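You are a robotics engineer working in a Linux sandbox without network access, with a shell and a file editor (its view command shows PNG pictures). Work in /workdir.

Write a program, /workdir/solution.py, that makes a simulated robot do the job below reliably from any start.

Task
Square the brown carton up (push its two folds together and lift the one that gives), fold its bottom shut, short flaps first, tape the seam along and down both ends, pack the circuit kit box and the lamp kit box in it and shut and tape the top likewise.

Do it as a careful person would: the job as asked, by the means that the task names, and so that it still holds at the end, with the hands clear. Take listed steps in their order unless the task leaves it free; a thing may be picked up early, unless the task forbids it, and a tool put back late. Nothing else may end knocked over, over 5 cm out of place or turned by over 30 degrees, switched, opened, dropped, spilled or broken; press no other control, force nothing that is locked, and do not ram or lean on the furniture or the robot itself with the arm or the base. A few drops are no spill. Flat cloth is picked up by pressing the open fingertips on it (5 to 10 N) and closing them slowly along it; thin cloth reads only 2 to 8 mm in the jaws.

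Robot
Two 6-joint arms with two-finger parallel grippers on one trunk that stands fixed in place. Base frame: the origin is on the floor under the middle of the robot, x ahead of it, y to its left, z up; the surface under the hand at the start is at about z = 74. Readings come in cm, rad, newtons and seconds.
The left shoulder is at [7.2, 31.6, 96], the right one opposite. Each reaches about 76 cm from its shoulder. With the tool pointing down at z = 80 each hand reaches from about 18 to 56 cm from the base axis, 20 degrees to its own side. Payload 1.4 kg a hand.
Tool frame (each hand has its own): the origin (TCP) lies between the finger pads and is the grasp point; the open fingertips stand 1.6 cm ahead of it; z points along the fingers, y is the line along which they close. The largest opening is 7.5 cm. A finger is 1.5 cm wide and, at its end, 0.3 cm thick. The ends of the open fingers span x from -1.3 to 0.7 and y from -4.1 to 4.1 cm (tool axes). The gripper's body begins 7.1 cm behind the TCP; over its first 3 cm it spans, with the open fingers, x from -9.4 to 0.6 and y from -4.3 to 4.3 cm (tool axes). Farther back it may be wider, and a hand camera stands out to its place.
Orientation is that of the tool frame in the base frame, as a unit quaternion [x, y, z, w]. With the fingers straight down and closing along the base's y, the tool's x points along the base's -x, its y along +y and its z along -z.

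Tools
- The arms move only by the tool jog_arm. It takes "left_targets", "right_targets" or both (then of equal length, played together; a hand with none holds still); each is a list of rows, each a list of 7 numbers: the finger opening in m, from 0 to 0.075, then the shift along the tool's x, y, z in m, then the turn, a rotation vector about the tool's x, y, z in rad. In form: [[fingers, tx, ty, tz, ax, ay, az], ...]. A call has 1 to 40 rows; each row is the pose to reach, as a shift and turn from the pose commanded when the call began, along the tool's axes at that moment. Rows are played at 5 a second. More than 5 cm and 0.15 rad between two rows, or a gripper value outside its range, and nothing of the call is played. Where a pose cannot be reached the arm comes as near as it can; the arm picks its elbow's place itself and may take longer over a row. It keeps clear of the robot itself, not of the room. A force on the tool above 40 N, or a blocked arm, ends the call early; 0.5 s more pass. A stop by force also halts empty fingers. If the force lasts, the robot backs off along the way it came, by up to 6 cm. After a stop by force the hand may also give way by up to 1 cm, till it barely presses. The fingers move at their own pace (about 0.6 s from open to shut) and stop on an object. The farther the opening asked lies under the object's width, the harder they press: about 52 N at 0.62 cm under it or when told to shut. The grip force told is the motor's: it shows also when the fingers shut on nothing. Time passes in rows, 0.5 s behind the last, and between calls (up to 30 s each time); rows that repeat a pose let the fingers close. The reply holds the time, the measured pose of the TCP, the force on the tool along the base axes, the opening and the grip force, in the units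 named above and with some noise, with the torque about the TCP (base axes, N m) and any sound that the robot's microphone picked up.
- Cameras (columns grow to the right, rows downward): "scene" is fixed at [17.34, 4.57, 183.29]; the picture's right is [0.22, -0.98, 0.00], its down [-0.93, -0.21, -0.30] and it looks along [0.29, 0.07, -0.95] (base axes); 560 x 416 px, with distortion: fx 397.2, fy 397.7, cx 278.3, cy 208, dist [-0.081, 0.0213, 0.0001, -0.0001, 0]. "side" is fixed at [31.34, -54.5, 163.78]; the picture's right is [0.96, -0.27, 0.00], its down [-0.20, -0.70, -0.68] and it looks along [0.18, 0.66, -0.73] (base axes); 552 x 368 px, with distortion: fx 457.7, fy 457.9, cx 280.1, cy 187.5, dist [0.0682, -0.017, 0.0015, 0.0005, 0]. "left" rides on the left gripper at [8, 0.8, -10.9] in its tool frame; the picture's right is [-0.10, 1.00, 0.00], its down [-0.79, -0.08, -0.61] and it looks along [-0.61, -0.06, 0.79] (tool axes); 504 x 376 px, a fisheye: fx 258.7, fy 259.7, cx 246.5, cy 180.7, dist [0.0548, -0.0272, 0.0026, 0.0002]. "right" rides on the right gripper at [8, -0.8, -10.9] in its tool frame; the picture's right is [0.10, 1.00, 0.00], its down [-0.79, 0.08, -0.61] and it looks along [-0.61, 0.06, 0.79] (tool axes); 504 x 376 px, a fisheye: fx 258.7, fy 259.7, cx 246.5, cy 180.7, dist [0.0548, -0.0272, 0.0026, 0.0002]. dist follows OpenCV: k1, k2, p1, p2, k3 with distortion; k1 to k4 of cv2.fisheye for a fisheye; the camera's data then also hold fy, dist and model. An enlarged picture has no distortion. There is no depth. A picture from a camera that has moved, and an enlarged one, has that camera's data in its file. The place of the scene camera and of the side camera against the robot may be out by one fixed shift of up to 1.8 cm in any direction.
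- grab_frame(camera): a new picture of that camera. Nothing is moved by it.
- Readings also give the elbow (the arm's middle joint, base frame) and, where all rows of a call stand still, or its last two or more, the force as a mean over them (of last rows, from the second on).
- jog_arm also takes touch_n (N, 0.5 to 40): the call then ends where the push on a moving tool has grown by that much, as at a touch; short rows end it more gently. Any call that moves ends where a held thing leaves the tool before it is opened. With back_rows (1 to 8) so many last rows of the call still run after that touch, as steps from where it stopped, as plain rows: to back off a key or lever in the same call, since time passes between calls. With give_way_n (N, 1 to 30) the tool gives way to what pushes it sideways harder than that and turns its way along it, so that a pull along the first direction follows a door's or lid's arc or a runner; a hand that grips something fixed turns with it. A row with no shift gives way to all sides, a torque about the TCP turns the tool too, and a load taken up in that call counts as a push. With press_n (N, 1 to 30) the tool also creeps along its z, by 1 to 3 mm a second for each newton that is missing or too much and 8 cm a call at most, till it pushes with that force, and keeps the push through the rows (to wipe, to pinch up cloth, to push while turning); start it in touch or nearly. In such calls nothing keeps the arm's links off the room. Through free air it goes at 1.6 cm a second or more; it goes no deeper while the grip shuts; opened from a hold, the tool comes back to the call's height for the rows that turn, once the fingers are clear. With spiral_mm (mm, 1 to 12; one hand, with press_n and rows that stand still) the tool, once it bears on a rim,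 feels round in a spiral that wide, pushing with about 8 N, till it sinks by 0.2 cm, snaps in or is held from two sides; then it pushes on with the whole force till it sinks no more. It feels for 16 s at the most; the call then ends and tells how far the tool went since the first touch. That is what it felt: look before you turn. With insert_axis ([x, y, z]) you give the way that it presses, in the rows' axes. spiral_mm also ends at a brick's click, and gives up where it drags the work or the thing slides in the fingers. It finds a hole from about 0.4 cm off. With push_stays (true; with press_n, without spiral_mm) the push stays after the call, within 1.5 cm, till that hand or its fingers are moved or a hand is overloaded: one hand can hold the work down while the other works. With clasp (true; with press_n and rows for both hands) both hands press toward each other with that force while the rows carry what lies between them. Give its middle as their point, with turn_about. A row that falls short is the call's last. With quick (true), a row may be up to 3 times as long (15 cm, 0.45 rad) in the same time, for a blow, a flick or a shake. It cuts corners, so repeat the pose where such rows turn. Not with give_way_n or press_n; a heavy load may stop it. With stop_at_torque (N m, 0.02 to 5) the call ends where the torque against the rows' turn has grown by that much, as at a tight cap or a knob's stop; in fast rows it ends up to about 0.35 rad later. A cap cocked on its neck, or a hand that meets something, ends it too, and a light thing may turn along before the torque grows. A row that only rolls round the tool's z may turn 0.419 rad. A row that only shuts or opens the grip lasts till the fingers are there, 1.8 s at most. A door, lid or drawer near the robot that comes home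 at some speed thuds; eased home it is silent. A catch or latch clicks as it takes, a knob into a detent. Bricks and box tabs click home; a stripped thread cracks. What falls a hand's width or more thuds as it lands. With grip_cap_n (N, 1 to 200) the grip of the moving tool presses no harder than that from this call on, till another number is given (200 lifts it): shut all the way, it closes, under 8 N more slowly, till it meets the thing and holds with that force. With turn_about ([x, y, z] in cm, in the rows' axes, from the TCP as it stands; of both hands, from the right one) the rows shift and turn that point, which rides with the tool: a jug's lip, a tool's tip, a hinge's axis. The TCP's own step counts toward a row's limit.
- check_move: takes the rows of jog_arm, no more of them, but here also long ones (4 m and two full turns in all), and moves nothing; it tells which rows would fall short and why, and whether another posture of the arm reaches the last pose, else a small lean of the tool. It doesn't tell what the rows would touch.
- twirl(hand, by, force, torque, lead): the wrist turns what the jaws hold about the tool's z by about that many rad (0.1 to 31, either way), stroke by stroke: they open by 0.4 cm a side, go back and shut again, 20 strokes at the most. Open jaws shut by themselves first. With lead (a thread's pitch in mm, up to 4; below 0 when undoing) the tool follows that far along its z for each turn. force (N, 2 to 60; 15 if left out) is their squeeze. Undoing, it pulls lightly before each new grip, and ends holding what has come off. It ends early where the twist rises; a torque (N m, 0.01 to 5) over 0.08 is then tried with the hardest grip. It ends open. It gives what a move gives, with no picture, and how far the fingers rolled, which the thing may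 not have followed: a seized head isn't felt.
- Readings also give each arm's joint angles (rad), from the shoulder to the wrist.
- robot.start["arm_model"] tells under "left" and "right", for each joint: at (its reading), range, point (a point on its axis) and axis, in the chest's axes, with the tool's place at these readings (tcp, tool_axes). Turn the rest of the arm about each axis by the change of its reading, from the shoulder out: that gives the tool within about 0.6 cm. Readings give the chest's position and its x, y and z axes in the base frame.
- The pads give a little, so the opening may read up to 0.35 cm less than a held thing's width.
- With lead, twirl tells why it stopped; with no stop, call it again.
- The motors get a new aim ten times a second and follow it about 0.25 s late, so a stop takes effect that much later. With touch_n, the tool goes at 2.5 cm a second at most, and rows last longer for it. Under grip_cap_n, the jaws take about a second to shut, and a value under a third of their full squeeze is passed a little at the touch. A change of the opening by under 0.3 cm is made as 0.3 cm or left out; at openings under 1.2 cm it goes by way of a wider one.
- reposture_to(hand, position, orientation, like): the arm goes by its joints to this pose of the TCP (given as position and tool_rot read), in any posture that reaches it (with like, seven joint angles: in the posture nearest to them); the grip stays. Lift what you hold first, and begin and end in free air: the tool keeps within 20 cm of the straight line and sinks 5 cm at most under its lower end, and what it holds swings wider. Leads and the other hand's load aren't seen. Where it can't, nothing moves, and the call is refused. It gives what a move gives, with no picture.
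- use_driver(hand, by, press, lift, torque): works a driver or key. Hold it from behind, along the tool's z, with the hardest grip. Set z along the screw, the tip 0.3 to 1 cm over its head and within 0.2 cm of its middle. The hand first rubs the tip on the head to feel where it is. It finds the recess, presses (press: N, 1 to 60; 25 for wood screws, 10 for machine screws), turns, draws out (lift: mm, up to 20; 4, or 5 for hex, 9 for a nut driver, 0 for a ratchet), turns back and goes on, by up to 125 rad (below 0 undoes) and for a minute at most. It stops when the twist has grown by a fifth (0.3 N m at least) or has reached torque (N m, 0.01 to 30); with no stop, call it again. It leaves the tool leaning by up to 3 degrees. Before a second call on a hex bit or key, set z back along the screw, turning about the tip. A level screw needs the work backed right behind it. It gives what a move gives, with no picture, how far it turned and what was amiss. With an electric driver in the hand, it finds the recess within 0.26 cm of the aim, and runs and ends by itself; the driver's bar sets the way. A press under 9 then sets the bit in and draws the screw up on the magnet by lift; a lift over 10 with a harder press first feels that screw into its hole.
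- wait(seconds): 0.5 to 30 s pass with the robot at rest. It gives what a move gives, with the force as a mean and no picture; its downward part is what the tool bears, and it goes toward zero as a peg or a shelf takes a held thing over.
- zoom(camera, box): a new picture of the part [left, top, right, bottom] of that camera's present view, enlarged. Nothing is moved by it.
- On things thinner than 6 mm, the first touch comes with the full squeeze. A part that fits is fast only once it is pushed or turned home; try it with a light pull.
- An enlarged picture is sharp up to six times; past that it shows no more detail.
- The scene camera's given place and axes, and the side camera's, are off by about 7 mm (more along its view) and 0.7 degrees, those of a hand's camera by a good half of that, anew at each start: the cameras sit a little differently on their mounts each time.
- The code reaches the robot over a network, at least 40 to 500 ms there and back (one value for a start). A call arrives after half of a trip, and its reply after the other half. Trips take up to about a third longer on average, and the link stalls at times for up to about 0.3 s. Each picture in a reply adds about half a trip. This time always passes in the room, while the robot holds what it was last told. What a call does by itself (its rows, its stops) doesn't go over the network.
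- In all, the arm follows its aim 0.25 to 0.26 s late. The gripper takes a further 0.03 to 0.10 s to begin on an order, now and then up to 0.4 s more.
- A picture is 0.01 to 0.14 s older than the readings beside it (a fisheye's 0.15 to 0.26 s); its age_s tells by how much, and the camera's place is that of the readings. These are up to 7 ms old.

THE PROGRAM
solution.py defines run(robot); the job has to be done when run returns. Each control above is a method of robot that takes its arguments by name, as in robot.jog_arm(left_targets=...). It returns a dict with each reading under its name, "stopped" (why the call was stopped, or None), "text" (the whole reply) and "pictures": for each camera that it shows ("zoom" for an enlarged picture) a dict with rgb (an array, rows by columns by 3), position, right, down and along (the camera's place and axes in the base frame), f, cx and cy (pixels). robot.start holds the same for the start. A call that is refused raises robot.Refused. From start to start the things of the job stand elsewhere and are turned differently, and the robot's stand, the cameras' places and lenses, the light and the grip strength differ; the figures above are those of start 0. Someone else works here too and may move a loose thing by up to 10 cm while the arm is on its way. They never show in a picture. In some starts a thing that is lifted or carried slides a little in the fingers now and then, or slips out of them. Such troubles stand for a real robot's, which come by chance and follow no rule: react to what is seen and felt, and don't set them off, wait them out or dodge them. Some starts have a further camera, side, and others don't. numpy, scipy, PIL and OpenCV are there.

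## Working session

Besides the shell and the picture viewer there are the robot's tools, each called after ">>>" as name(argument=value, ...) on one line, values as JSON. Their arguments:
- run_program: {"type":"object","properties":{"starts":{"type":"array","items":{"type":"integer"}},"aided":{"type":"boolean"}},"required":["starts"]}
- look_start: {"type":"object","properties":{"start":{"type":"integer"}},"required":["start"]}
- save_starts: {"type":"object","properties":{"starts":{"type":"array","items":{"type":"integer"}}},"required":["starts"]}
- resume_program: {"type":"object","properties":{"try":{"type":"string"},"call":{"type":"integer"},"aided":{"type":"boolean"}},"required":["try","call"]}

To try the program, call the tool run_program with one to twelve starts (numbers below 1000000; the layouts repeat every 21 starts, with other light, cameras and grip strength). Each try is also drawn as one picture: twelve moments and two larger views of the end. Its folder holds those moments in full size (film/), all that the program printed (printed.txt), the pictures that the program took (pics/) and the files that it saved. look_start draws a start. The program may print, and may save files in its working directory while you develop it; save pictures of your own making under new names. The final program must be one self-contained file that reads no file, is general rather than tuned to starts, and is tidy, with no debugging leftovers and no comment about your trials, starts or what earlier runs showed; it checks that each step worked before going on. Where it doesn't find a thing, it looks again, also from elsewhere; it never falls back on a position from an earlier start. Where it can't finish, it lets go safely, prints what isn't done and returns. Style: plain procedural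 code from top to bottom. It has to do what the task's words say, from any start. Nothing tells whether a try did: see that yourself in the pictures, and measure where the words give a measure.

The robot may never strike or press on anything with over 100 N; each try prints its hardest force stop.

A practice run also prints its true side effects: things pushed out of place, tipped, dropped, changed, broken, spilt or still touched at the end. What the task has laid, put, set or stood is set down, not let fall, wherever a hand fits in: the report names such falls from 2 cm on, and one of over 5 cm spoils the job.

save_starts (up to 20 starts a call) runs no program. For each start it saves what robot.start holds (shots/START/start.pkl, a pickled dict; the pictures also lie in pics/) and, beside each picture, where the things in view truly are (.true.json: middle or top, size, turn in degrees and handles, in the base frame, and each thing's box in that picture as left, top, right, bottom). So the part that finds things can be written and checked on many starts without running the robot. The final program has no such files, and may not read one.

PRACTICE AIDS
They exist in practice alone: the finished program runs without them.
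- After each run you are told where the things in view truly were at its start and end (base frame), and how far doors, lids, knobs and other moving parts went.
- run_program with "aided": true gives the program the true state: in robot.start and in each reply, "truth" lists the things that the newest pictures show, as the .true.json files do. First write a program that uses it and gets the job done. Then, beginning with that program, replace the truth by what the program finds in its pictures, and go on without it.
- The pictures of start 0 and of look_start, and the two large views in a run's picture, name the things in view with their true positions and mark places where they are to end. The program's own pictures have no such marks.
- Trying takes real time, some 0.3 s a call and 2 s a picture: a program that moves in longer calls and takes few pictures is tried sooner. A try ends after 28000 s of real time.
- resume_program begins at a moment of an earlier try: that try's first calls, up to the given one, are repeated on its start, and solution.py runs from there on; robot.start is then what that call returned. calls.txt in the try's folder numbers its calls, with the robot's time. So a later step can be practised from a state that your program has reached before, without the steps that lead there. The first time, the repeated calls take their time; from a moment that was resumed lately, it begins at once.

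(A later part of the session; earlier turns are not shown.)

>>> run_program(starts=[66,67,77,78,79,80,81,82,83,84,85], aided=true)

```text
start 66: the program ran to its end; ended at 1041 s after 497 calls; force stops 0; side effects: none; picture: runs/111_start66/film.png
truly, at the start (base frame, cm): circuit kit box middle [49.5, 28.0, 77.2], turned 2.0 degrees; brown carton inside top [42.5, 9.5, 81.8], turned -90.0 degrees; lamp kit box middle [50.0, 35.8, 77.2], turned 173.0 degrees; brown carton back bottom flap middle [38.1, -5.5, 75.1], turned to 0.0 degrees (shut 90.0, open 0.0); brown carton right bottom flap middle [38.5, -9.0, 74.4], turned to -0.0 degrees (shut 90.0, open 0.0); brown carton front bottom flap middle [38.1, 9.5, 74.2], turned to 0.0 degrees (shut 90.0, open 0.0); brown carton left bottom flap middle [38.5, 13.0, 74.8], turned to 0.0 degrees (shut 90.0, open 0.0); brown carton back wall middle [47.0, -5.5, 75.1], turned to 178.0 degrees (shut 90.0, open 0.0); brown carton right wall middle [47.0, -9.0, 74.4], turned to 2.0 degrees (shut 90.0, open 0.0); brown carton left wall middle [47.0, 13.0, 74.8], turned to 2.0 degrees (shut 90.0, open 0.0); brown carton back top flap middle [55.9, -5.5, 75.1], turned to 0.0 degrees (shut 90.0, open 0.0); brown carton right top flap middle [55.5, -9.0, 74.4], turned to -0.0 degrees (shut 90.0, open 0.0); brown carton front top flap middle [55.9, 9.5, 74.2], turned to 0.0 degrees (shut 90.0, open 0.0); brown carton left top flap middle [55.5, 13.0, 74.8], turned to 0.0 degrees (shut 90.0, open 0.0); red tape gun middle [50.4, -29.6, 76.9], turned 10.0 degrees
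truly, at the end (base frame, cm): brown carton middle [41.6, -3.3, 79.2], turned 12.0 degrees; circuit kit box middle [42.8, -16.1, 78.0], turned -168.0 degrees; brown carton inside top [43.2, -10.8, 74.8], turned 12.0 degrees; lamp kit box middle [41.8, -8.8, 78.0], turned 17.0 degrees; brown carton left top flap middle [36.0, -12.3, 83.9], turned to 90.0 degrees (shut 90.0, open 0.0); brown carton left wall middle [32.3, -13.1, 79.2], turned to 89.3 degrees (shut 90.0, open 0.0); brown carton back wall middle [44.9, -18.3, 79.2], turned to 90.7 degrees (shut 90.0, open 0.0); brown carton back top flap middle [44.1, -14.6, 84.3], turned to 90.1 degrees (shut 90.0, open 0.0); red tape gun middle [51.3, -29.5, 76.9], turned 9.0 degrees; scrap tray middle [56.5, -63.0, 75.5], turned -90.0 degrees; brown carton left bottom flap middle [36.0, -12.3, 74.5], turned to 89.7 degrees (shut 90.0, open 0.0)
truly, parts that move: brown carton back bottom flap turns from 90 (shut) to 0 (open) degrees: 0 at the start, -1.7 to 90.3 on the way, 90 at the end; brown carton right bottom flap turns from 90 (shut) to 0 (open) degrees: -0 at the start, -0 to 124.3 on the way, 89.7 at the end; brown carton front bottom flap turns from 90 (shut) to 0 (open) degrees: 0 at the start, 0 to 90.3 on the way, 90 at the end; brown carton left bottom flap turns from 90 (shut) to 0 (open) degrees: 0 at the start, 0 to 123.8 on the way, 89.7 at the end; brown carton back wall turns from 90 (shut) to 0 (open) degrees: 178 at the start, 45 to 178 on the way, 90.7 at the end; brown carton right wall turns from 90 (shut) to 0 (open) degrees: 2 at the start, 2 to 135.1 on the way, 89.3 at the end; brown carton left wall turns from 90 (shut) to 0 (open) degrees: 2 at the start, 2 to 135.1 on the way, 89.3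 at the end; brown carton back top flap turns from 90 (shut) to 0 (open) degrees: 0 at the start, -0.3 to 90.3 on the way, 90.1 at the end

start 67: the program ran to its end; ended at 1000 s after 438 calls; force stops 0; side effects: none; picture: runs/111_start67/film.png
truly, at the start (base frame, cm): circuit kit box middle [52.8, 20.5, 77.2], turned -151.0 degrees; brown carton inside top [46.8, 0.9, 81.8], turned -116.0 degrees; lamp kit box middle [56.5, 34.2, 77.2], turned 31.0 degrees; red tape gun middle [49.3, -39.7, 76.9], turned 13.0 degrees; brown carton right wall middle [42.6, -17.7, 74.4], turned to 2.0 degrees (shut 90.0, open 0.0); brown carton right bottom flap middle [35.0, -13.9, 74.4], turned to -0.0 degrees (shut 90.0, open 0.0); brown carton back wall middle [44.2, -14.5, 75.1], turned to 178.0 degrees (shut 90.0, open 0.0); brown carton back bottom flap middle [36.2, -10.6, 75.1], turned to 0.0 degrees (shut 90.0, open 0.0); brown carton back top flap middle [52.1, -18.5, 75.1], turned to 0.0 degrees (shut 90.0, open 0.0)
truly, at the end (base frame, cm): brown carton middle [46.2, -11.6, 79.2], turned -5.0 degrees; circuit kit box middle [44.2, -24.2, 78.0], turned -5.0 degrees; lamp kit box middle [45.2, -17.0, 78.0], turned 178.0 degrees; brown carton back wall middle [45.1, -26.9, 79.2], turned to 91.3 degrees (shut 90.0, open 0.0); brown carton left top flap middle [38.3, -18.5, 83.9], turned to 90.0 degrees (shut 90.0, open 0.0); brown carton back top flap middle [45.5, -23.1, 84.3], turned to 90.1 degrees (shut 90.0, open 0.0); brown carton left wall middle [34.5, -18.2, 79.2], turned to 88.7 degrees (shut 90.0, open 0.0); red tape gun middle [49.8, -39.8, 76.9], turned 14.0 degrees; brown carton left bottom flap middle [38.3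, -18.5, 74.5], turned to 89.7 degrees (shut 90.0, open 0.0); brown carton back bottom flap middle [45.5, -23.1, 74.2], turned to 90.0 degrees (shut 90.0, open 0.0); brown carton front top flap middle [45.9, -15.4, 84.3], turned to 90.3 degrees (shut 90.0, open 0.0); brown carton right top flap middle [53.0, -20.0, 83.9], turned to 90.0 degrees (shut 90.0, open 0.0)
truly, parts that move: brown carton right wall turns from 90 (shut) to 0 (open) degrees: 2 at the start, 2 to 135 on the way, 88.7 at the end; brown carton right bottom flap turns from 90 (shut) to 0 (open) degrees: -0 at the start, -0 to 124.1 on the way, 89.7 at the end; brown carton back wall turns from 90 (shut) to 0 (open) degrees: 178 at the start, 45 to 178 on the way, 91.3 at the end; brown carton back bottom flap turns from 90 (shut) to 0 (open) degrees: 0 at the start, -3.7 to 90.3 on the way, 90 at the end; brown carton back top flap turns from 90 (shut) to 0 (open) degrees: 0 at the start, -0.4 to 90.3 on the way, 90.1 at the end; brown carton front bottom flap turns from 90 (shut) to 0 (open) degrees: 0 at the start, -0.9 to 90.3 on the way, 90 at the end; brown carton left bottom flap turns from 90 (shut) to 0 (open) degrees: 0 at the start, 0 to 124.5 on the way, 89.7 at the end; brown carton left wall turns from 90 (shut) to 0 (open) degrees: 2 at the start, 2 to 135 on the way, 88.7 at the end

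start 77: the program ran to its end; ended at 1018 s after 490 calls; force stops 0; side effects: none; picture: runs/111_start77/film.png
truly, at the start (base frame, cm): brown carton middle [53.0, -17.0, 74.2], turned -114.0 degrees; circuit kit box middle [65.9, 0.2, 77.2], turned -42.0 degrees; brown carton inside top [48.9, -15.2, 81.8], turned -114.0 degrees; lamp kit box middle [78.3, 13.1, 77.2], turned -180.0 degrees; brown carton back bottom flap middle [38.8, -27.2, 75.1], turned to 0.0 degrees (shut 90.0, open 0.0); brown carton right bottom flap middle [37.7, -30.6, 74.4], turned to -0.0 degrees (shut 90.0, open 0.0); brown carton back wall middle [46.9, -30.8, 75.1], turned to 178.0 degrees (shut 90.0, open 0.0); brown carton front bottom flap middle [44.8, -13.5, 74.2], turned to 0.0 degrees (shut 90.0, open 0.0); brown carton left bottom flap middle [46.6, -10.4, 74.8], turned to 0.0 degrees (shut 90.0, open 0.0); brown carton left wall middle [54.4, -13.8, 74.8], turned to 2.0 degrees (shut 90.0, open 0.0); red tape gun middle [36.8, -47.4, 76.9], turned -24.0 degrees; brown carton back top flap middle [55.1, -34.3, 75.1], turned to 0.0 degrees (shut 90.0, open 0.0); brown carton front top flap middle [61.1, -20.6, 74.2], turned to 0.0 degrees (shut 90.0, open 0.0); brown carton left top flap middle [62.2, -17.3, 74.8], turned to 0.0 degrees (shut 90.0, open 0.0)
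truly, at the end (base frame, cm): brown carton middle [46.2, -11.1, 79.2], turned 0.0 degrees; circuit kit box middle [47.7, -15.7, 78.0], turned 0.0 degrees; brown carton inside top [46.2, -18.8, 74.8], turned 0.0 degrees; lamp kit box middle [48.4, -23.8, 78.0], turned -180.0 degrees; red tape gun middle [37.4, -47.8, 76.9], turned -24.0 degrees; brown carton left top flap middle [39.1, -18.7, 83.9], turned to 90.0 degrees (shut 90.0, open 0.0); scrap tray middle [9.5, -70.4, 75.5], turned -135.0 degrees; brown carton left wall middle [35.3, -18.9, 79.2], turned to 88.1 degrees (shut 90.0, open 0.0); brown carton back wall middle [46.7, -26.5, 79.2], turned to 91.9 degrees (shut 90.0, open 0.0); brown carton back top flap middle [46.7, -22.7, 84.3], turned to 90.1 degrees (shut 90.0, open 0.0); brown carton left bottom flap middle [39.1, -18.7, 74.5], turned to 89.7 degrees (shut 90.0, open 0.0); brown carton back bottom flap middle [46.7, -22.7, 74.2], turned to 90.0 degrees (shut 90.0, open 0.0); brown carton front top flap middle [46.2, -14.9, 84.3], turned to 90.3 degrees (shut 90.0, open 0.0); brown carton right top flap middle [53.8, -18.9, 83.9], turned to 90.0 degrees (shut 90.0, open 0.0)
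truly, parts that move: brown carton back bottom flap turns from 90 (shut) to 0 (open) degrees: 0 at the start, -1.7 to 90.3 on the way, 90 at the end; brown carton right bottom flap turns from 90 (shut) to 0 (open) degrees: -0 at the start, -0 to 121.6 on the way, 89.7 at the end; brown carton back wall turns from 90 (shut) to 0 (open) degrees: 178 at the start, 45 to 178 on the way, 91.9 at the end; brown carton front bottom flap turns from 90 (shut) to 0 (open) degrees: 0 at the start, -1.5 to 90.3 on the way, 90 at the end; brown carton left bottom flap turns from 90 (shut) to 0 (open) degrees: 0 at the start, 0 to 123.5 on the way, 89.7 at the end; brown carton left wall turns from 90 (shut) to 0 (open) degrees: 2 at the start, 2 to 135.1 on the way, 88.1 at the end; brown carton back top flap turns from 90 (shut) to 0 (open) degrees: 0 at the start, -0.4 to 90.3 on the way, 90.1 at the end; brown carton front top flap turns from 90 (shut) to 0 (open) degrees: 0 at the start, -3.3 to 90.3 on the way, 90.3 at the end

start 78: the program ran to its end; ended at 859 s after 418 calls; force stops 0; side effects: none; picture: runs/111_start78/film.png
truly, at the start (base frame, cm): circuit kit box middle [54.5, 28.0, 77.2], turned 2.0 degrees; brown carton inside top [44.3, 8.9, 81.8], turned -94.0 degrees; lamp kit box middle [48.9, 42.4, 77.2], turned 40.0 degrees; red tape gun middle [55.4, -29.6, 76.9], turned 10.0 degrees; brown carton left bottom flap middle [40.5, 12.7, 74.8], turned to 0.0 degrees (shut 90.0, open 0.0); brown carton right bottom flap middle [39.1, -9.3, 74.4], turned to -0.0 degrees (shut 90.0, open 0.0); brown carton front bottom flap middle [39.9, 9.2, 74.2], turned to 0.0 degrees (shut 90.0, open 0.0); brown carton left wall middle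 [49.0, 12.2, 74.8], turned to 2.0 degrees (shut 90.0, open 0.0); brown carton back bottom flap middle [39.0, -5.7, 75.1], turned to 0.0 degrees (shut 90.0, open 0.0); brown carton right wall middle [47.6, -9.8, 74.4], turned to 2.0 degrees (shut 90.0, open 0.0); brown carton back wall middle [47.8, -6.3, 75.1], turned to 178.0 degrees (shut 90.0, open 0.0); brown carton left top flap middle [57.5, 11.6, 74.8], turned to 0.0 degrees (shut 90.0, open 0.0)
truly, at the end (base frame, cm): brown carton middle [44.0, -6.9, 79.2], turned 5.0 degrees; circuit kit box middle [43.8, -19.8, 78.0], turned -175.0 degrees; lamp kit box middle [44.0, -12.4, 78.0], turned -170.0 degrees; brown carton left top flap middle [37.4, -15.2, 83.9], turned to 90.0 degrees (shut 90.0, open 0.0); brown carton back wall middle [45.4, -22.3, 79.2], turned to 90.4 degrees (shut 90.0, open 0.0); brown carton back top flap middle [45.1, -18.5, 84.3], turned to 90.1 degrees (shut 90.0, open 0.0); brown carton left wall middle [33.6, -15.5, 79.2], turned to 89.6 degrees (shut 90.0, open 0.0); brown carton left bottom flap middle [37.4, -15.2, 74.5], turned to 89.7 degrees (shut 90.0, open 0.0); brown carton back bottom flap middle [45.1, -18.5, 74.2], turned to 90.0 degrees (shut 90.0, open 0.0); brown carton front top flap middle [44.4, -10.8, 84.3], turned to 90.3 degrees (shut 90.0, open 0.0); red tape gun middle [55.9, -29.3, 76.9], turned 11.0 degrees
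truly, parts that move: brown carton left bottom flap turns from 90 (shut) to 0 (open) degrees: 0 at the start, 0 to 126.3 on the way, 89.7 at the end; brown carton right bottom flap turns from 90 (shut) to 0 (open) degrees: -0 at the start, -0 to 121.2 on the way, 89.7 at the end; brown carton front bottom flap turns from 90 (shut) to 0 (open) degrees: 0 at the start, 0 to 90.3 on the way, 90 at the end; brown carton left wall turns from 90 (shut) to 0 (open) degrees: 2 at the start, 2 to 135.1 on the way, 89.6 at the end; brown carton back bottom flap turns from 90 (shut) to 0 (open) degrees: 0 at the start, -1.8 to 90.3 on the way, 90 at the end; brown carton right wall turns from 90 (shut) to 0 (open) degrees: 2 at the start, 2 to 135.1 on the way, 89.6 at the end; brown carton back wall turns from 90 (shut) to 0 (open) degrees: 178 at the start, 45 to 178 on the way, 90.4 at the end; brown carton left top flap turns from 90 (shut) to 0 (open) degrees: 0 at the start, 0 to 102.3 on the way, 90 at the end

start 79: the program ran to its end; ended at 1028 s after 495 calls; force stops 0; side effects: none; picture: runs/111_start79/film.png
truly, at the start (base frame, cm): brown carton middle [48.1, -17.2, 74.2], turned -117.0 degrees; circuit kit box middle [67.2, -8.7, 77.2], turned -42.0 degrees; brown carton inside top [44.1, -15.2, 81.8], turned -117.0 degrees; lamp kit box middle [73.8, 2.8, 77.2], turned 123.0 degrees; brown carton back bottom flap middle [33.3, -26.5, 75.1], turned to 0.0 degrees (shut 90.0, open 0.0); brown carton right bottom flap middle [32.1, -29.8, 74.4], turned to -0.0 degrees (shut 90.0, open 0.0); brown carton back wall middle [41.2, -30.5, 75.1], turned to 178.0 degrees (shut 90.0, open 0.0); brown carton front bottom flap middle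 [40.2, -13.1, 74.2], turned to 0.0 degrees (shut 90.0, open 0.0); brown carton left bottom flap middle [42.2, -10.2, 74.8], turned to 0.0 degrees (shut 90.0, open 0.0); brown carton left wall middle [49.7, -14.1, 74.8], turned to 2.0 degrees (shut 90.0, open 0.0); brown carton back top flap middle [49.1, -34.6, 75.1], turned to 0.0 degrees (shut 90.0, open 0.0); brown carton front top flap middle [56.0, -21.3, 74.2], turned to 0.0 degrees (shut 90.0, open 0.0); brown carton left top flap middle [57.2, -18.0, 74.8], turned to 0.0 degrees (shut 90.0, open 0.0); red tape gun middle [34.3, -50.8, 76.9], turned -15.0 degrees
truly, at the end (base frame, cm): brown carton middle [47.3, -12.5, 79.2], turned -1.0 degrees; circuit kit box middle [48.8, -17.3, 78.0], turned -2.0 degrees; brown carton inside top [47.2, -20.2, 74.8], turned -1.0 degrees; lamp kit box middle [48.6, -25.3, 78.0], turned -1.0 degrees; red tape gun middle [34.8, -51.3, 76.9], turned -15.0 degrees; brown carton left top flap middle [39.8, -20.0, 83.9], turned to 90.0 degrees (shut 90.0, open 0.0); brown carton left wall middle [36.0, -20.0, 79.2], turned to 89.8 degrees (shut 90.0, open 0.0); brown carton back top flap middle [47.1, -24.0, 84.3], turned to 90.1 degrees (shut 90.0, open 0.0); brown carton back wall middle [47.0, -27.9, 79.2], turned to 90.2 degrees (shut 90.0, open 0.0); brown carton left bottom flap middle [39.8, -20.0, 74.5], turned to 89.7 degrees (shut 90.0, open 0.0); brown carton back bottom flap middle [47.1, -24.0, 74.2], turned to 90.0 degrees (shut 90.0, open 0.0); brown carton front top flap middle [47.2, -16.3, 84.3], turned to 90.3 degrees (shut 90.0, open 0.0); scrap tray middle [9.5, -77.4, 75.5], turned -135.0 degrees; brown carton right top flap middle [54.5, -20.3, 83.9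], turned to 90.0 degrees (shut 90.0, open 0.0)
truly, parts that move: brown carton back bottom flap turns from 90 (shut) to 0 (open) degrees: 0 at the start, -1.8 to 90.3 on the way, 90 at the end; brown carton right bottom flap turns from 90 (shut) to 0 (open) degrees: -0 at the start, -0 to 122.9 on the way, 89.7 at the end; brown carton back wall turns from 90 (shut) to 0 (open) degrees: 178 at the start, 45 to 178 on the way, 90.2 at the end; brown carton front bottom flap turns from 90 (shut) to 0 (open) degrees: 0 at the start, -1.5 to 90.3 on the way, 90 at the end; brown carton left bottom flap turns from 90 (shut) to 0 (open) degrees: 0 at the start, 0 to 129.4 on the way, 89.7 at the end; brown carton left wall turns from 90 (shut) to 0 (open) degrees: 2 at the start, 2 to 135.1 on the way, 89.8 at the end; brown carton back top flap turns from 90 (shut) to 0 (open) degrees: 0 at the start, -0.4 to 90.3 on the way, 90.1 at the end; brown carton front top flap turns from 90 (shut) to 0 (open) degrees: 0 at the start, -2.2 to 90.3 on the way, 90.3 at the end

start 80: the program ran to its end; ended at 870 s after 430 calls; force stops 0; side effects: none; picture: runs/111_start80/film.png
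truly, at the start (base frame, cm): brown carton middle [51.4, -2.8, 74.2], turned -110.0 degrees; circuit kit box middle [51.2, 17.5, 77.2], turned -10.0 degrees; brown carton inside top [47.2, -1.2, 81.8], turned -110.0 degrees; lamp kit box middle [61.5, 29.9, 77.2], turned 146.0 degrees; brown carton left bottom flap middle [44.6, 3.4, 74.8], turned to 0.0 degrees (shut 90.0, open 0.0); brown carton front bottom flap middle [43.0, 0.3, 74.2], turned to 0.0 degrees (shut 90.0, open 0.0); brown carton left wall middle [52.6, 0.5, 74.8], turned to 2.0 degrees (shut 90.0, open 0.0); brown carton right bottom flap middle [37.0, -17.2, 74.4], turned to -0.0 degrees (shut 90.0, open 0.0); red tape gun middle [55.3, -38.7, 76.9], turned 15.0 degrees; brown carton right wall middle [45.0, -20.2, 74.4], turned to 2.0 degrees (shut 90.0, open 0.0); brown carton back bottom flap middle [37.9, -13.8, 75.1], turned to 0.0 degrees (shut 90.0, open 0.0); brown carton back wall middle [46.2, -16.9, 75.1], turned to 178.0 degrees (shut 90.0, open 0.0); brown carton back top flap middle [54.5, -19.9, 75.1], turned to 0.0 degrees (shut 90.0, open 0.0); brown carton left top flap middle [60.6, -2.4, 74.8], turned to 0.0 degrees (shut 90.0, open 0.0)
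truly, at the end (base frame, cm): brown carton middle [38.1, 0.5, 79.3], turned 83.0 degrees; circuit kit box middle [49.0, -1.5, 78.0], turned -99.0 degrees; brown carton inside top [45.7, -0.4, 74.8], turned 83.0 degrees; lamp kit box middle [63.9, 30.7, 76.4], turned 149.0 degrees; red tape gun middle [55.6, -39.1, 76.9], turned 16.0 degrees; brown carton left top flap middle [44.4, -11.3, 87.7], turned to 0.0 degrees (shut 90.0, open 0.0); brown carton right top flap middle [47.0, 10.9, 87.7], turned to 0.0 degrees (shut 90.0, open 0.0)
truly, parts that move: brown carton left bottom flap turns from 90 (shut) to 0 (open) degrees: 0 at the start, 0 to 125.8 on the way, 89.8 at the end; brown carton front bottom flap turns from 90 (shut) to 0 (open) degrees: 0 at the start, -0.9 to 90.3 on the way, 90.2 at the end; brown carton left wall turns from 90 (shut) to 0 (open) degrees: 2 at the start, 2 to 135.1 on the way, 88.5 at the end; brown carton right bottom flap turns from 90 (shut) to 0 (open) degrees: -0 at the start, -0 to 121.6 on the way, 89.8 at the end; brown carton right wall turns from 90 (shut) to 0 (open) degrees: 2 at the start, 2 to 135.1 on the way, 88.5 at the end; brown carton back bottom flap turns from 90 (shut) to 0 (open) degrees: 0 at the start, -1.8 to 90.3 on the way, 89.9 at the end; brown carton back wall turns from 90 (shut) to 0 (open) degrees: 178 at the start, 45 to 178 on the way, 91.5 at the end; brown carton back top flap turns from 90 (shut) to 0 (open) degrees: 0 at the start, -0.3 to 5.8 on the way, 0.1 at the end
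Stopped: the kit boxes could not be packed. Not done: pack the kit boxes, fold the top shut, tape the top.

start 81: the program ran to its end; ended at 881 s after 412 calls; force stops 0; side effects: none; picture: runs/111_start81/film.png
truly, at the start (base frame, cm): circuit kit box middle [41.7, 37.4, 77.2], turned -15.0 degrees; brown carton inside top [44.0, 19.7, 81.8], turned -124.0 degrees; lamp kit box middle [47.3, 52.9, 77.2], turned -13.0 degrees; brown carton right bottom flap middle [30.4, 6.5, 74.4], turned to -0.0 degrees (shut 90.0, open 0.0); brown carton back bottom flap middle [32.0, 9.7, 75.1], turned to 0.0 degrees (shut 90.0, open 0.0); brown carton right wall middle [37.5, 1.8, 74.4], turned to 2.0 degrees (shut 90.0, open 0.0); brown carton back wall middle [39.4, 4.7, 75.1], turned to 178.0 degrees (shut 90.0, open 0.0); brown carton right top flap middle [44.5, -2.9, 74.4], turned to -0.0 degrees (shut 90.0, open 0.0); brown carton back top flap middle [46.8, -0.2, 75.1], turned to 0.0 degrees (shut 90.0, open 0.0); brown carton front bottom flap middle [40.3, 22.1, 74.2], turned to 0.0 degrees (shut 90.0, open 0.0); brown carton left bottom flap middle [42.6, 24.8, 74.8], turned to 0.0 degrees (shut 90.0, open 0.0); brown carton left wall middle [49.7, 20.1, 74.8], turned to 2.0 degrees (shut 90.0, open 0.0); brown carton front top flap middle [55.1, 12.3, 74.2], turned to 0.0 degrees (shut 90.0, open 0.0); brown carton left top flap middle [56.7, 15.4, 74.8], turned to 0.0 degrees (shut 90.0, open 0.0); red tape gun middle [53.3, -19.6, 76.9], turned 31.0 degrees
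truly, at the end (base frame, cm): brown carton middle [37.4, 2.1, 79.2], turned 21.0 degrees; circuit kit box middle [40.8, -10.2, 78.0], turned -159.0 degrees; brown carton inside top [40.1, -5.0, 74.8], turned 21.0 degrees; lamp kit box middle [38.8, -3.4, 78.0], turned -159.0 degrees; scrap tray middle [51.5, -58.0, 75.5], turned -90.0 degrees; buzzer middle [51.5, -77.0, 89.2], turned -90.0 degrees; red tier middle [51.5, -77.0, 86.6], turned -90.0 degrees; brown carton left top flap middle [33.4, -7.6, 83.9], turned to 90.0 degrees (shut 90.0, open 0.0); amber tier middle [51.5, -77.0, 83.0], turned -90.0 degrees; brown carton left wall middle [29.8, -9.0, 79.2], turned to 88.8 degrees (shut 90.0, open 0.0); brown carton back wall middle [43.2, -12.1, 79.2], turned to 91.2 degrees (shut 90.0, open 0.0); brown carton back top flap middle [41.8, -8.5, 84.3], turned to 90.1 degrees (shut 90.0, open 0.0); green tier middle [51.5, -77.0, 79.4], turned -90.0 degrees
truly, parts that move: brown carton right bottom flap turns from 90 (shut) to 0 (open) degrees: -0 at the start, -0 to 121.7 on the way, 89.7 at the end; brown carton back bottom flap turns from 90 (shut) to 0 (open) degrees: 0 at the start, -2.9 to 90.3 on the way, 90 at the end; brown carton right wall turns from 90 (shut) to 0 (open) degrees: 2 at the start, 2 to 135.1 on the way, 88.8 at the end; brown carton back wall turns from 90 (shut) to 0 (open) degrees: 178 at the start, 45 to 178 on the way, 91.2 at the end; brown carton right top flap turns from 90 (shut) to 0 (open) degrees: -0 at the start, -0.1 to 108 on the way, 90 at the end; brown carton back top flap turns from 90 (shut) to 0 (open) degrees: 0 at the start, -0.9 to 90.3 on the way, 90.1 at the end; brown carton front bottom flap turns from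 90 (shut) to 0 (open) degrees: 0 at the start, 0 to 90.3 on the way, 90 at the end; brown carton left bottom flap turns from 90 (shut) to 0 (open) degrees: 0 at the start, 0 to 125.2 on the way, 89.7 at the end

start 82: the program ran to its end; ended at 895 s after 430 calls; force stops 0; side effects: none; picture: runs/111_start82/film.png
truly, at the start (base frame, cm): brown carton middle [49.9, -0.8, 74.2], turned -91.0 degrees; circuit kit box middle [52.8, 17.5, 77.2], turned -11.0 degrees; brown carton inside top [45.4, -0.8, 81.8], turned -91.0 degrees; lamp kit box middle [46.7, 32.1, 77.2], turned -36.0 degrees; brown carton back bottom flap middle [40.9, -15.7, 75.1], turned to 0.0 degrees (shut 90.0, open 0.0); brown carton front bottom flap middle [41.0, -0.7, 74.2], turned to 0.0 degrees (shut 90.0, open 0.0); brown carton left bottom flap middle [41.4, 2.8, 74.8], turned to 0.0 degrees (shut 90.0, open 0.0); brown carton back wall middle [49.8, -15.8, 75.1], turned to 178.0 degrees (shut 90.0, open 0.0); brown carton left wall middle [49.9, 2.7, 74.8], turned to 2.0 degrees (shut 90.0, open 0.0); brown carton back top flap middle [58.6, -15.9, 75.1], turned to 0.0 degrees (shut 90.0, open 0.0); brown carton front top flap middle [58.8, -0.9, 74.2], turned to 0.0 degrees (shut 90.0, open 0.0); brown carton left top flap middle [58.4, 2.6, 74.8], turned to 0.0 degrees (shut 90.0, open 0.0); red tape gun middle [57.6, -34.8, 76.9], turned 24.0 degrees
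truly, at the end (base frame, cm): brown carton middle [42.6, -3.3, 79.2], turned 11.0 degrees; circuit kit box middle [44.5, -15.9, 78.0], turned -169.0 degrees; brown carton inside top [44.0, -10.8, 74.8], turned 11.0 degrees; lamp kit box middle [43.1, -8.8, 78.0], turned -168.0 degrees; brown carton left top flap middle [36.9, -12.1, 83.9], turned to 90.0 degrees (shut 90.0, open 0.0); brown carton left wall middle [33.2, -12.9, 79.2], turned to 88.6 degrees (shut 90.0, open 0.0); brown carton back wall middle [45.8, -18.3, 79.2], turned to 91.4 degrees (shut 90.0, open 0.0); brown carton back top flap middle [45.1, -14.5, 84.3], turned to 90.1 degrees (shut 90.0, open 0.0); red tape gun middle [58.0, -35.0, 76.9], turned 24.0 degrees; brown carton left bottom flap middle [36.9, -12.1, 74.5], turned to 89.7 degrees (shut 90.0, open 0.0)
truly, parts that move: brown carton back bottom flap turns from 90 (shut) to 0 (open) degrees: 0 at the start, -1.8 to 90.3 on the way, 90 at the end; brown carton front bottom flap turns from 90 (shut) to 0 (open) degrees: 0 at the start, -0.1 to 90.3 on the way, 90 at the end; brown carton left bottom flap turns from 90 (shut) to 0 (open) degrees: 0 at the start, 0 to 124.4 on the way, 89.7 at the end; brown carton back wall turns from 90 (shut) to 0 (open) degrees: 178 at the start, 45 to 178 on the way, 91.4 at the end; brown carton left wall turns from 90 (shut) to 0 (open) degrees: 2 at the start, 2 to 135.1 on the way, 88.6 at the end; brown carton back top flap turns from 90 (shut) to 0 (open) degrees: 0 at the start, -0.3 to 90.3 on the way, 90.1 at the end; brown carton front top flap turns from 90 (shut) to 0 (open) degrees: 0 at the start, -3.5 to 90.3 on the way, 90.3 at the end; brown carton left top flap turns from 90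 (shut) to 0 (open) degrees: 0 at the start, -0.6 to 102.9 on the way, 90 at the end

start 83: the program ran to its end; ended at 981 s after 477 calls; force stops 0; side effects: none; picture: runs/111_start83/film.png
truly, at the start (base frame, cm): brown carton middle [51.6, 8.8, 74.2], turned -99.0 degrees; circuit kit box middle [59.6, 29.6, 77.2], turned 12.0 degrees; brown carton inside top [47.1, 9.4, 81.8], turned -99.0 degrees; lamp kit box middle [44.2, 47.2, 77.2], turned -91.0 degrees; brown carton back bottom flap middle [40.5, -4.7, 75.1], turned to 0.0 degrees (shut 90.0, open 0.0); brown carton right bottom flap middle [40.3, -8.2, 74.4], turned to -0.0 degrees (shut 90.0, open 0.0); brown carton front bottom flap middle [42.8, 10.1, 74.2], turned to 0.0 degrees (shut 90.0, open 0.0); brown carton back wall middle [49.3, -6.1, 75.1], turned to 178.0 degrees (shut 90.0, open 0.0); brown carton left bottom flap middle [43.7, 13.5, 74.8], turned to 0.0 degrees (shut 90.0, open 0.0); brown carton left wall middle [52.1, 12.2, 74.8], turned to 2.0 degrees (shut 90.0, open 0.0); brown carton back top flap middle [58.0, -7.4, 75.1], turned to 0.0 degrees (shut 90.0, open 0.0); brown carton front top flap middle [60.3, 7.4, 74.2], turned to 0.0 degrees (shut 90.0, open 0.0); brown carton left top flap middle [60.5, 10.9, 74.8], turned to 0.0 degrees (shut 90.0, open 0.0); red tape gun middle [56.6, -28.1, 76.9], turned 25.0 degrees
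truly, at the end (base frame, cm): brown carton middle [44.3, -5.0, 79.2], turned 8.0 degrees; circuit kit box middle [44.1, -10.6, 78.0], turned -168.0 degrees; brown carton inside top [45.3, -12.6, 74.8], turned 8.0 degrees; lamp kit box middle [44.9, -17.9, 78.0], turned 8.0 degrees; brown carton left top flap middle [38.2, -13.6, 83.9], turned to 90.0 degrees (shut 90.0, open 0.0); brown carton left wall middle [34.4, -14.1, 79.2], turned to 89.1 degrees (shut 90.0, open 0.0); brown carton back wall middle [46.6, -20.2, 79.2], turned to 90.9 degrees (shut 90.0, open 0.0); brown carton back top flap middle [46.1, -16.4, 84.3], turned to 90.1 degrees (shut 90.0, open 0.0); brown carton left bottom flap middle [38.2, -13.6, 74.5], turned to 89.7 degrees (shut 90.0, open 0.0)
truly, parts that move: brown carton back bottom flap turns from 90 (shut) to 0 (open) degrees: 0 at the start, -1.7 to 90.3 on the way, 90 at the end; brown carton right bottom flap turns from 90 (shut) to 0 (open) degrees: -0 at the start, -0.1 to 121.7 on the way, 89.7 at the end; brown carton front bottom flap turns from 90 (shut) to 0 (open) degrees: 0 at the start, -1.3 to 90.3 on the way, 90 at the end; brown carton back wall turns from 90 (shut) to 0 (open) degrees: 178 at the start, 45 to 178 on the way, 90.9 at the end; brown carton left bottom flap turns from 90 (shut) to 0 (open) degrees: 0 at the start, 0 to 123.5 on the way, 89.7 at the end; brown carton left wall turns from 90 (shut) to 0 (open) degrees: 2 at the start, 2 to 135 on the way, 89.1 at the end; brown carton back top flap turns from 90 (shut) to 0 (open) degrees: 0 at the start, -0.5 to 90.3 on the way, 90.1 at the end; brown carton front top flap turns from 90 (shut) to 0 (open) degrees: 0 at the start, -3.1 to 90.3 on the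 way, 90.3 at the end

start 84: the program ran to its end; ended at 875 s after 440 calls; force stops 0; side effects: none; picture: runs/111_start84/film.png
truly, at the start (base frame, cm): brown carton middle [44.5, 9.4, 74.2], turned -85.0 degrees; circuit kit box middle [64.4, 25.8, 77.2], turned -12.0 degrees; brown carton inside top [40.0, 9.0, 81.8], turned -85.0 degrees; lamp kit box middle [55.4, 38.9, 77.2], turned -149.0 degrees; brown carton back bottom flap middle [37.0, -6.3, 75.1], turned to 0.0 degrees (shut 90.0, open 0.0); brown carton front bottom flap middle [35.6, 8.6, 74.2], turned to 0.0 degrees (shut 90.0, open 0.0); brown carton left bottom flap middle [35.7, 12.1, 74.8], turned to 0.0 degrees (shut 90.0, open 0.0); brown carton back wall middle [45.9, -5.5, 75.1], turned to 178.0 degrees (shut 90.0, open 0.0); brown carton left wall middle [44.1, 12.9, 74.8], turned to 2.0 degrees (shut 90.0, open 0.0); brown carton back top flap middle [54.7, -4.6, 75.1], turned to 0.0 degrees (shut 90.0, open 0.0); brown carton front top flap middle [53.3, 10.3, 74.2], turned to 0.0 degrees (shut 90.0, open 0.0); brown carton left top flap middle [52.6, 13.7, 74.8], turned to 0.0 degrees (shut 90.0, open 0.0); red tape gun middle [54.0, -28.0, 76.9], turned 21.0 degrees
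truly, at the end (base frame, cm): brown carton middle [43.3, -6.3, 79.2], turned 12.0 degrees; circuit kit box middle [43.4, -12.0, 78.0], turned -165.0 degrees; brown carton inside top [44.9, -13.8, 74.8], turned 12.0 degrees; lamp kit box middle [45.0, -19.0, 78.0], turned 12.0 degrees; brown carton left top flap middle [37.9, -15.2, 83.9], turned to 90.0 degrees (shut 90.0, open 0.0); brown carton left wall middle [34.2, -16.1, 79.2], turned to 88.7 degrees (shut 90.0, open 0.0); brown carton back wall middle [46.8, -21.2, 79.2], turned to 91.3 degrees (shut 90.0, open 0.0); brown carton back top flap middle [46.0, -17.5, 84.3], turned to 90.1 degrees (shut 90.0, open 0.0); brown carton left bottom flap middle [37.9, -15.2, 74.5], turned to 89.7 degrees (shut 90.0, open 0.0); red tape gun middle [53.7, -27.8, 76.9], turned 22.0 degrees; brown carton back bottom flap middle [46.1, -17.5, 74.2], turned to 90.0 degrees (shut 90.0, open 0.0)
truly, parts that move: brown carton back bottom flap turns from 90 (shut) to 0 (open) degrees: 0 at the start, -1.7 to 90.3 on the way, 90 at the end; brown carton front bottom flap turns from 90 (shut) to 0 (open) degrees: 0 at the start, -0.3 to 90.3 on the way, 90 at the end; brown carton left bottom flap turns from 90 (shut) to 0 (open) degrees: 0 at the start, 0 to 125.6 on the way, 89.7 at the end; brown carton back wall turns from 90 (shut) to 0 (open) degrees: 178 at the start, 45 to 178 on the way, 91.3 at the end; brown carton left wall turns from 90 (shut) to 0 (open) degrees: 2 at the start, 2 to 135 on the way, 88.7 at the end; brown carton back top flap turns from 90 (shut) to 0 (open) degrees: 0 at the start, -0.2 to 90.3 on the way, 90.1 at the end; brown carton front top flap turns from 90 (shut) to 0 (open) degrees: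 0 at the start, -3.4 to 90.3 on the way, 90.3 at the end; brown carton left top flap turns from 90 (shut) to 0 (open) degrees: 0 at the start, 0 to 100.7 on the way, 90 at the end

start 85: the program ran to its end; ended at 922 s after 459 calls; force stops 0; side effects: none; picture: runs/111_start85/film.png
truly, at the start (base frame, cm): brown carton middle [49.7, -10.2, 74.2], turned -59.0 degrees; circuit kit box middle [51.2, 13.3, 77.2], turned 169.0 degrees; brown carton inside top [45.9, -12.5, 81.8], turned -59.0 degrees; lamp kit box middle [48.2, 24.9, 77.2], turned 20.0 degrees; brown carton back bottom flap middle [49.9, -27.6, 75.1], turned to 0.0 degrees (shut 90.0, open 0.0); brown carton right bottom flap middle [52.1, -30.4, 74.4], turned to -0.0 degrees (shut 90.0, open 0.0); red tape gun middle [58.6, -46.1, 76.9], turned 10.0 degrees; brown carton front bottom flap middle [42.1, -14.8, 74.2], turned to 0.0 degrees (shut 90.0, open 0.0); brown carton left bottom flap middle [40.7, -11.6, 74.8], turned to 0.0 degrees (shut 90.0, open 0.0); brown carton back wall middle [57.5, -23.0, 75.1], turned to 178.0 degrees (shut 90.0, open 0.0); brown carton right wall middle [59.3, -26.1, 74.4], turned to 2.0 degrees (shut 90.0, open 0.0)
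truly, at the end (base frame, cm): brown carton middle [44.6, -5.4, 79.2], turned 4.0 degrees; circuit kit box middle [44.4, -18.2, 78.0], turned 3.0 degrees; brown carton inside top [45.1, -13.0, 74.8], turned 4.0 degrees; lamp kit box middle [44.2, -10.9, 78.0], turned -175.0 degrees; brown carton left top flap middle [37.8, -13.5, 83.9], turned to 90.0 degrees (shut 90.0, open 0.0); brown carton back wall middle [45.6, -20.7, 79.2], turned to 90.4 degrees (shut 90.0, open 0.0); brown carton back top flap middle [45.4, -16.9, 84.3], turned to 90.1 degrees (shut 90.0, open 0.0); brown carton left wall middle [34.0, -13.7, 79.2], turned to 89.6 degrees (shut 90.0, open 0.0); brown carton left bottom flap middle [37.8, -13.5, 74.5], turned to 89.7 degrees (shut 90.0, open 0.0); red tape gun middle [60.2, -46.4, 76.9], turned 11.0 degrees
truly, parts that move: brown carton back bottom flap turns from 90 (shut) to 0 (open) degrees: 0 at the start, -1.7 to 90.3 on the way, 90 at the end; brown carton right bottom flap turns from 90 (shut) to 0 (open) degrees: -0 at the start, -0 to 118.1 on the way, 89.7 at the end; brown carton front bottom flap turns from 90 (shut) to 0 (open) degrees: 0 at the start, -0.9 to 90.3 on the way, 90 at the end; brown carton left bottom flap turns from 90 (shut) to 0 (open) degrees: 0 at the start, 0 to 123.7 on the way, 89.7 at the end; brown carton back wall turns from 90 (shut) to 0 (open) degrees: 178 at the start, 45 to 178 on the way, 90.4 at the end; brown carton right wall turns from 90 (shut) to 0 (open) degrees: 2 at the start, 2 to 135 on the way, 89.6 at the end; brown carton left wall turns from 90 (shut) to 0 (open) degrees: 2 at the start, 2 to 135 on the way, 89.6 at the end; brown carton left top flap turns from 90 (shut) to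 0 (open) degrees: 0 at the start, 0 to 103.3 on the way, 90 at the end
```

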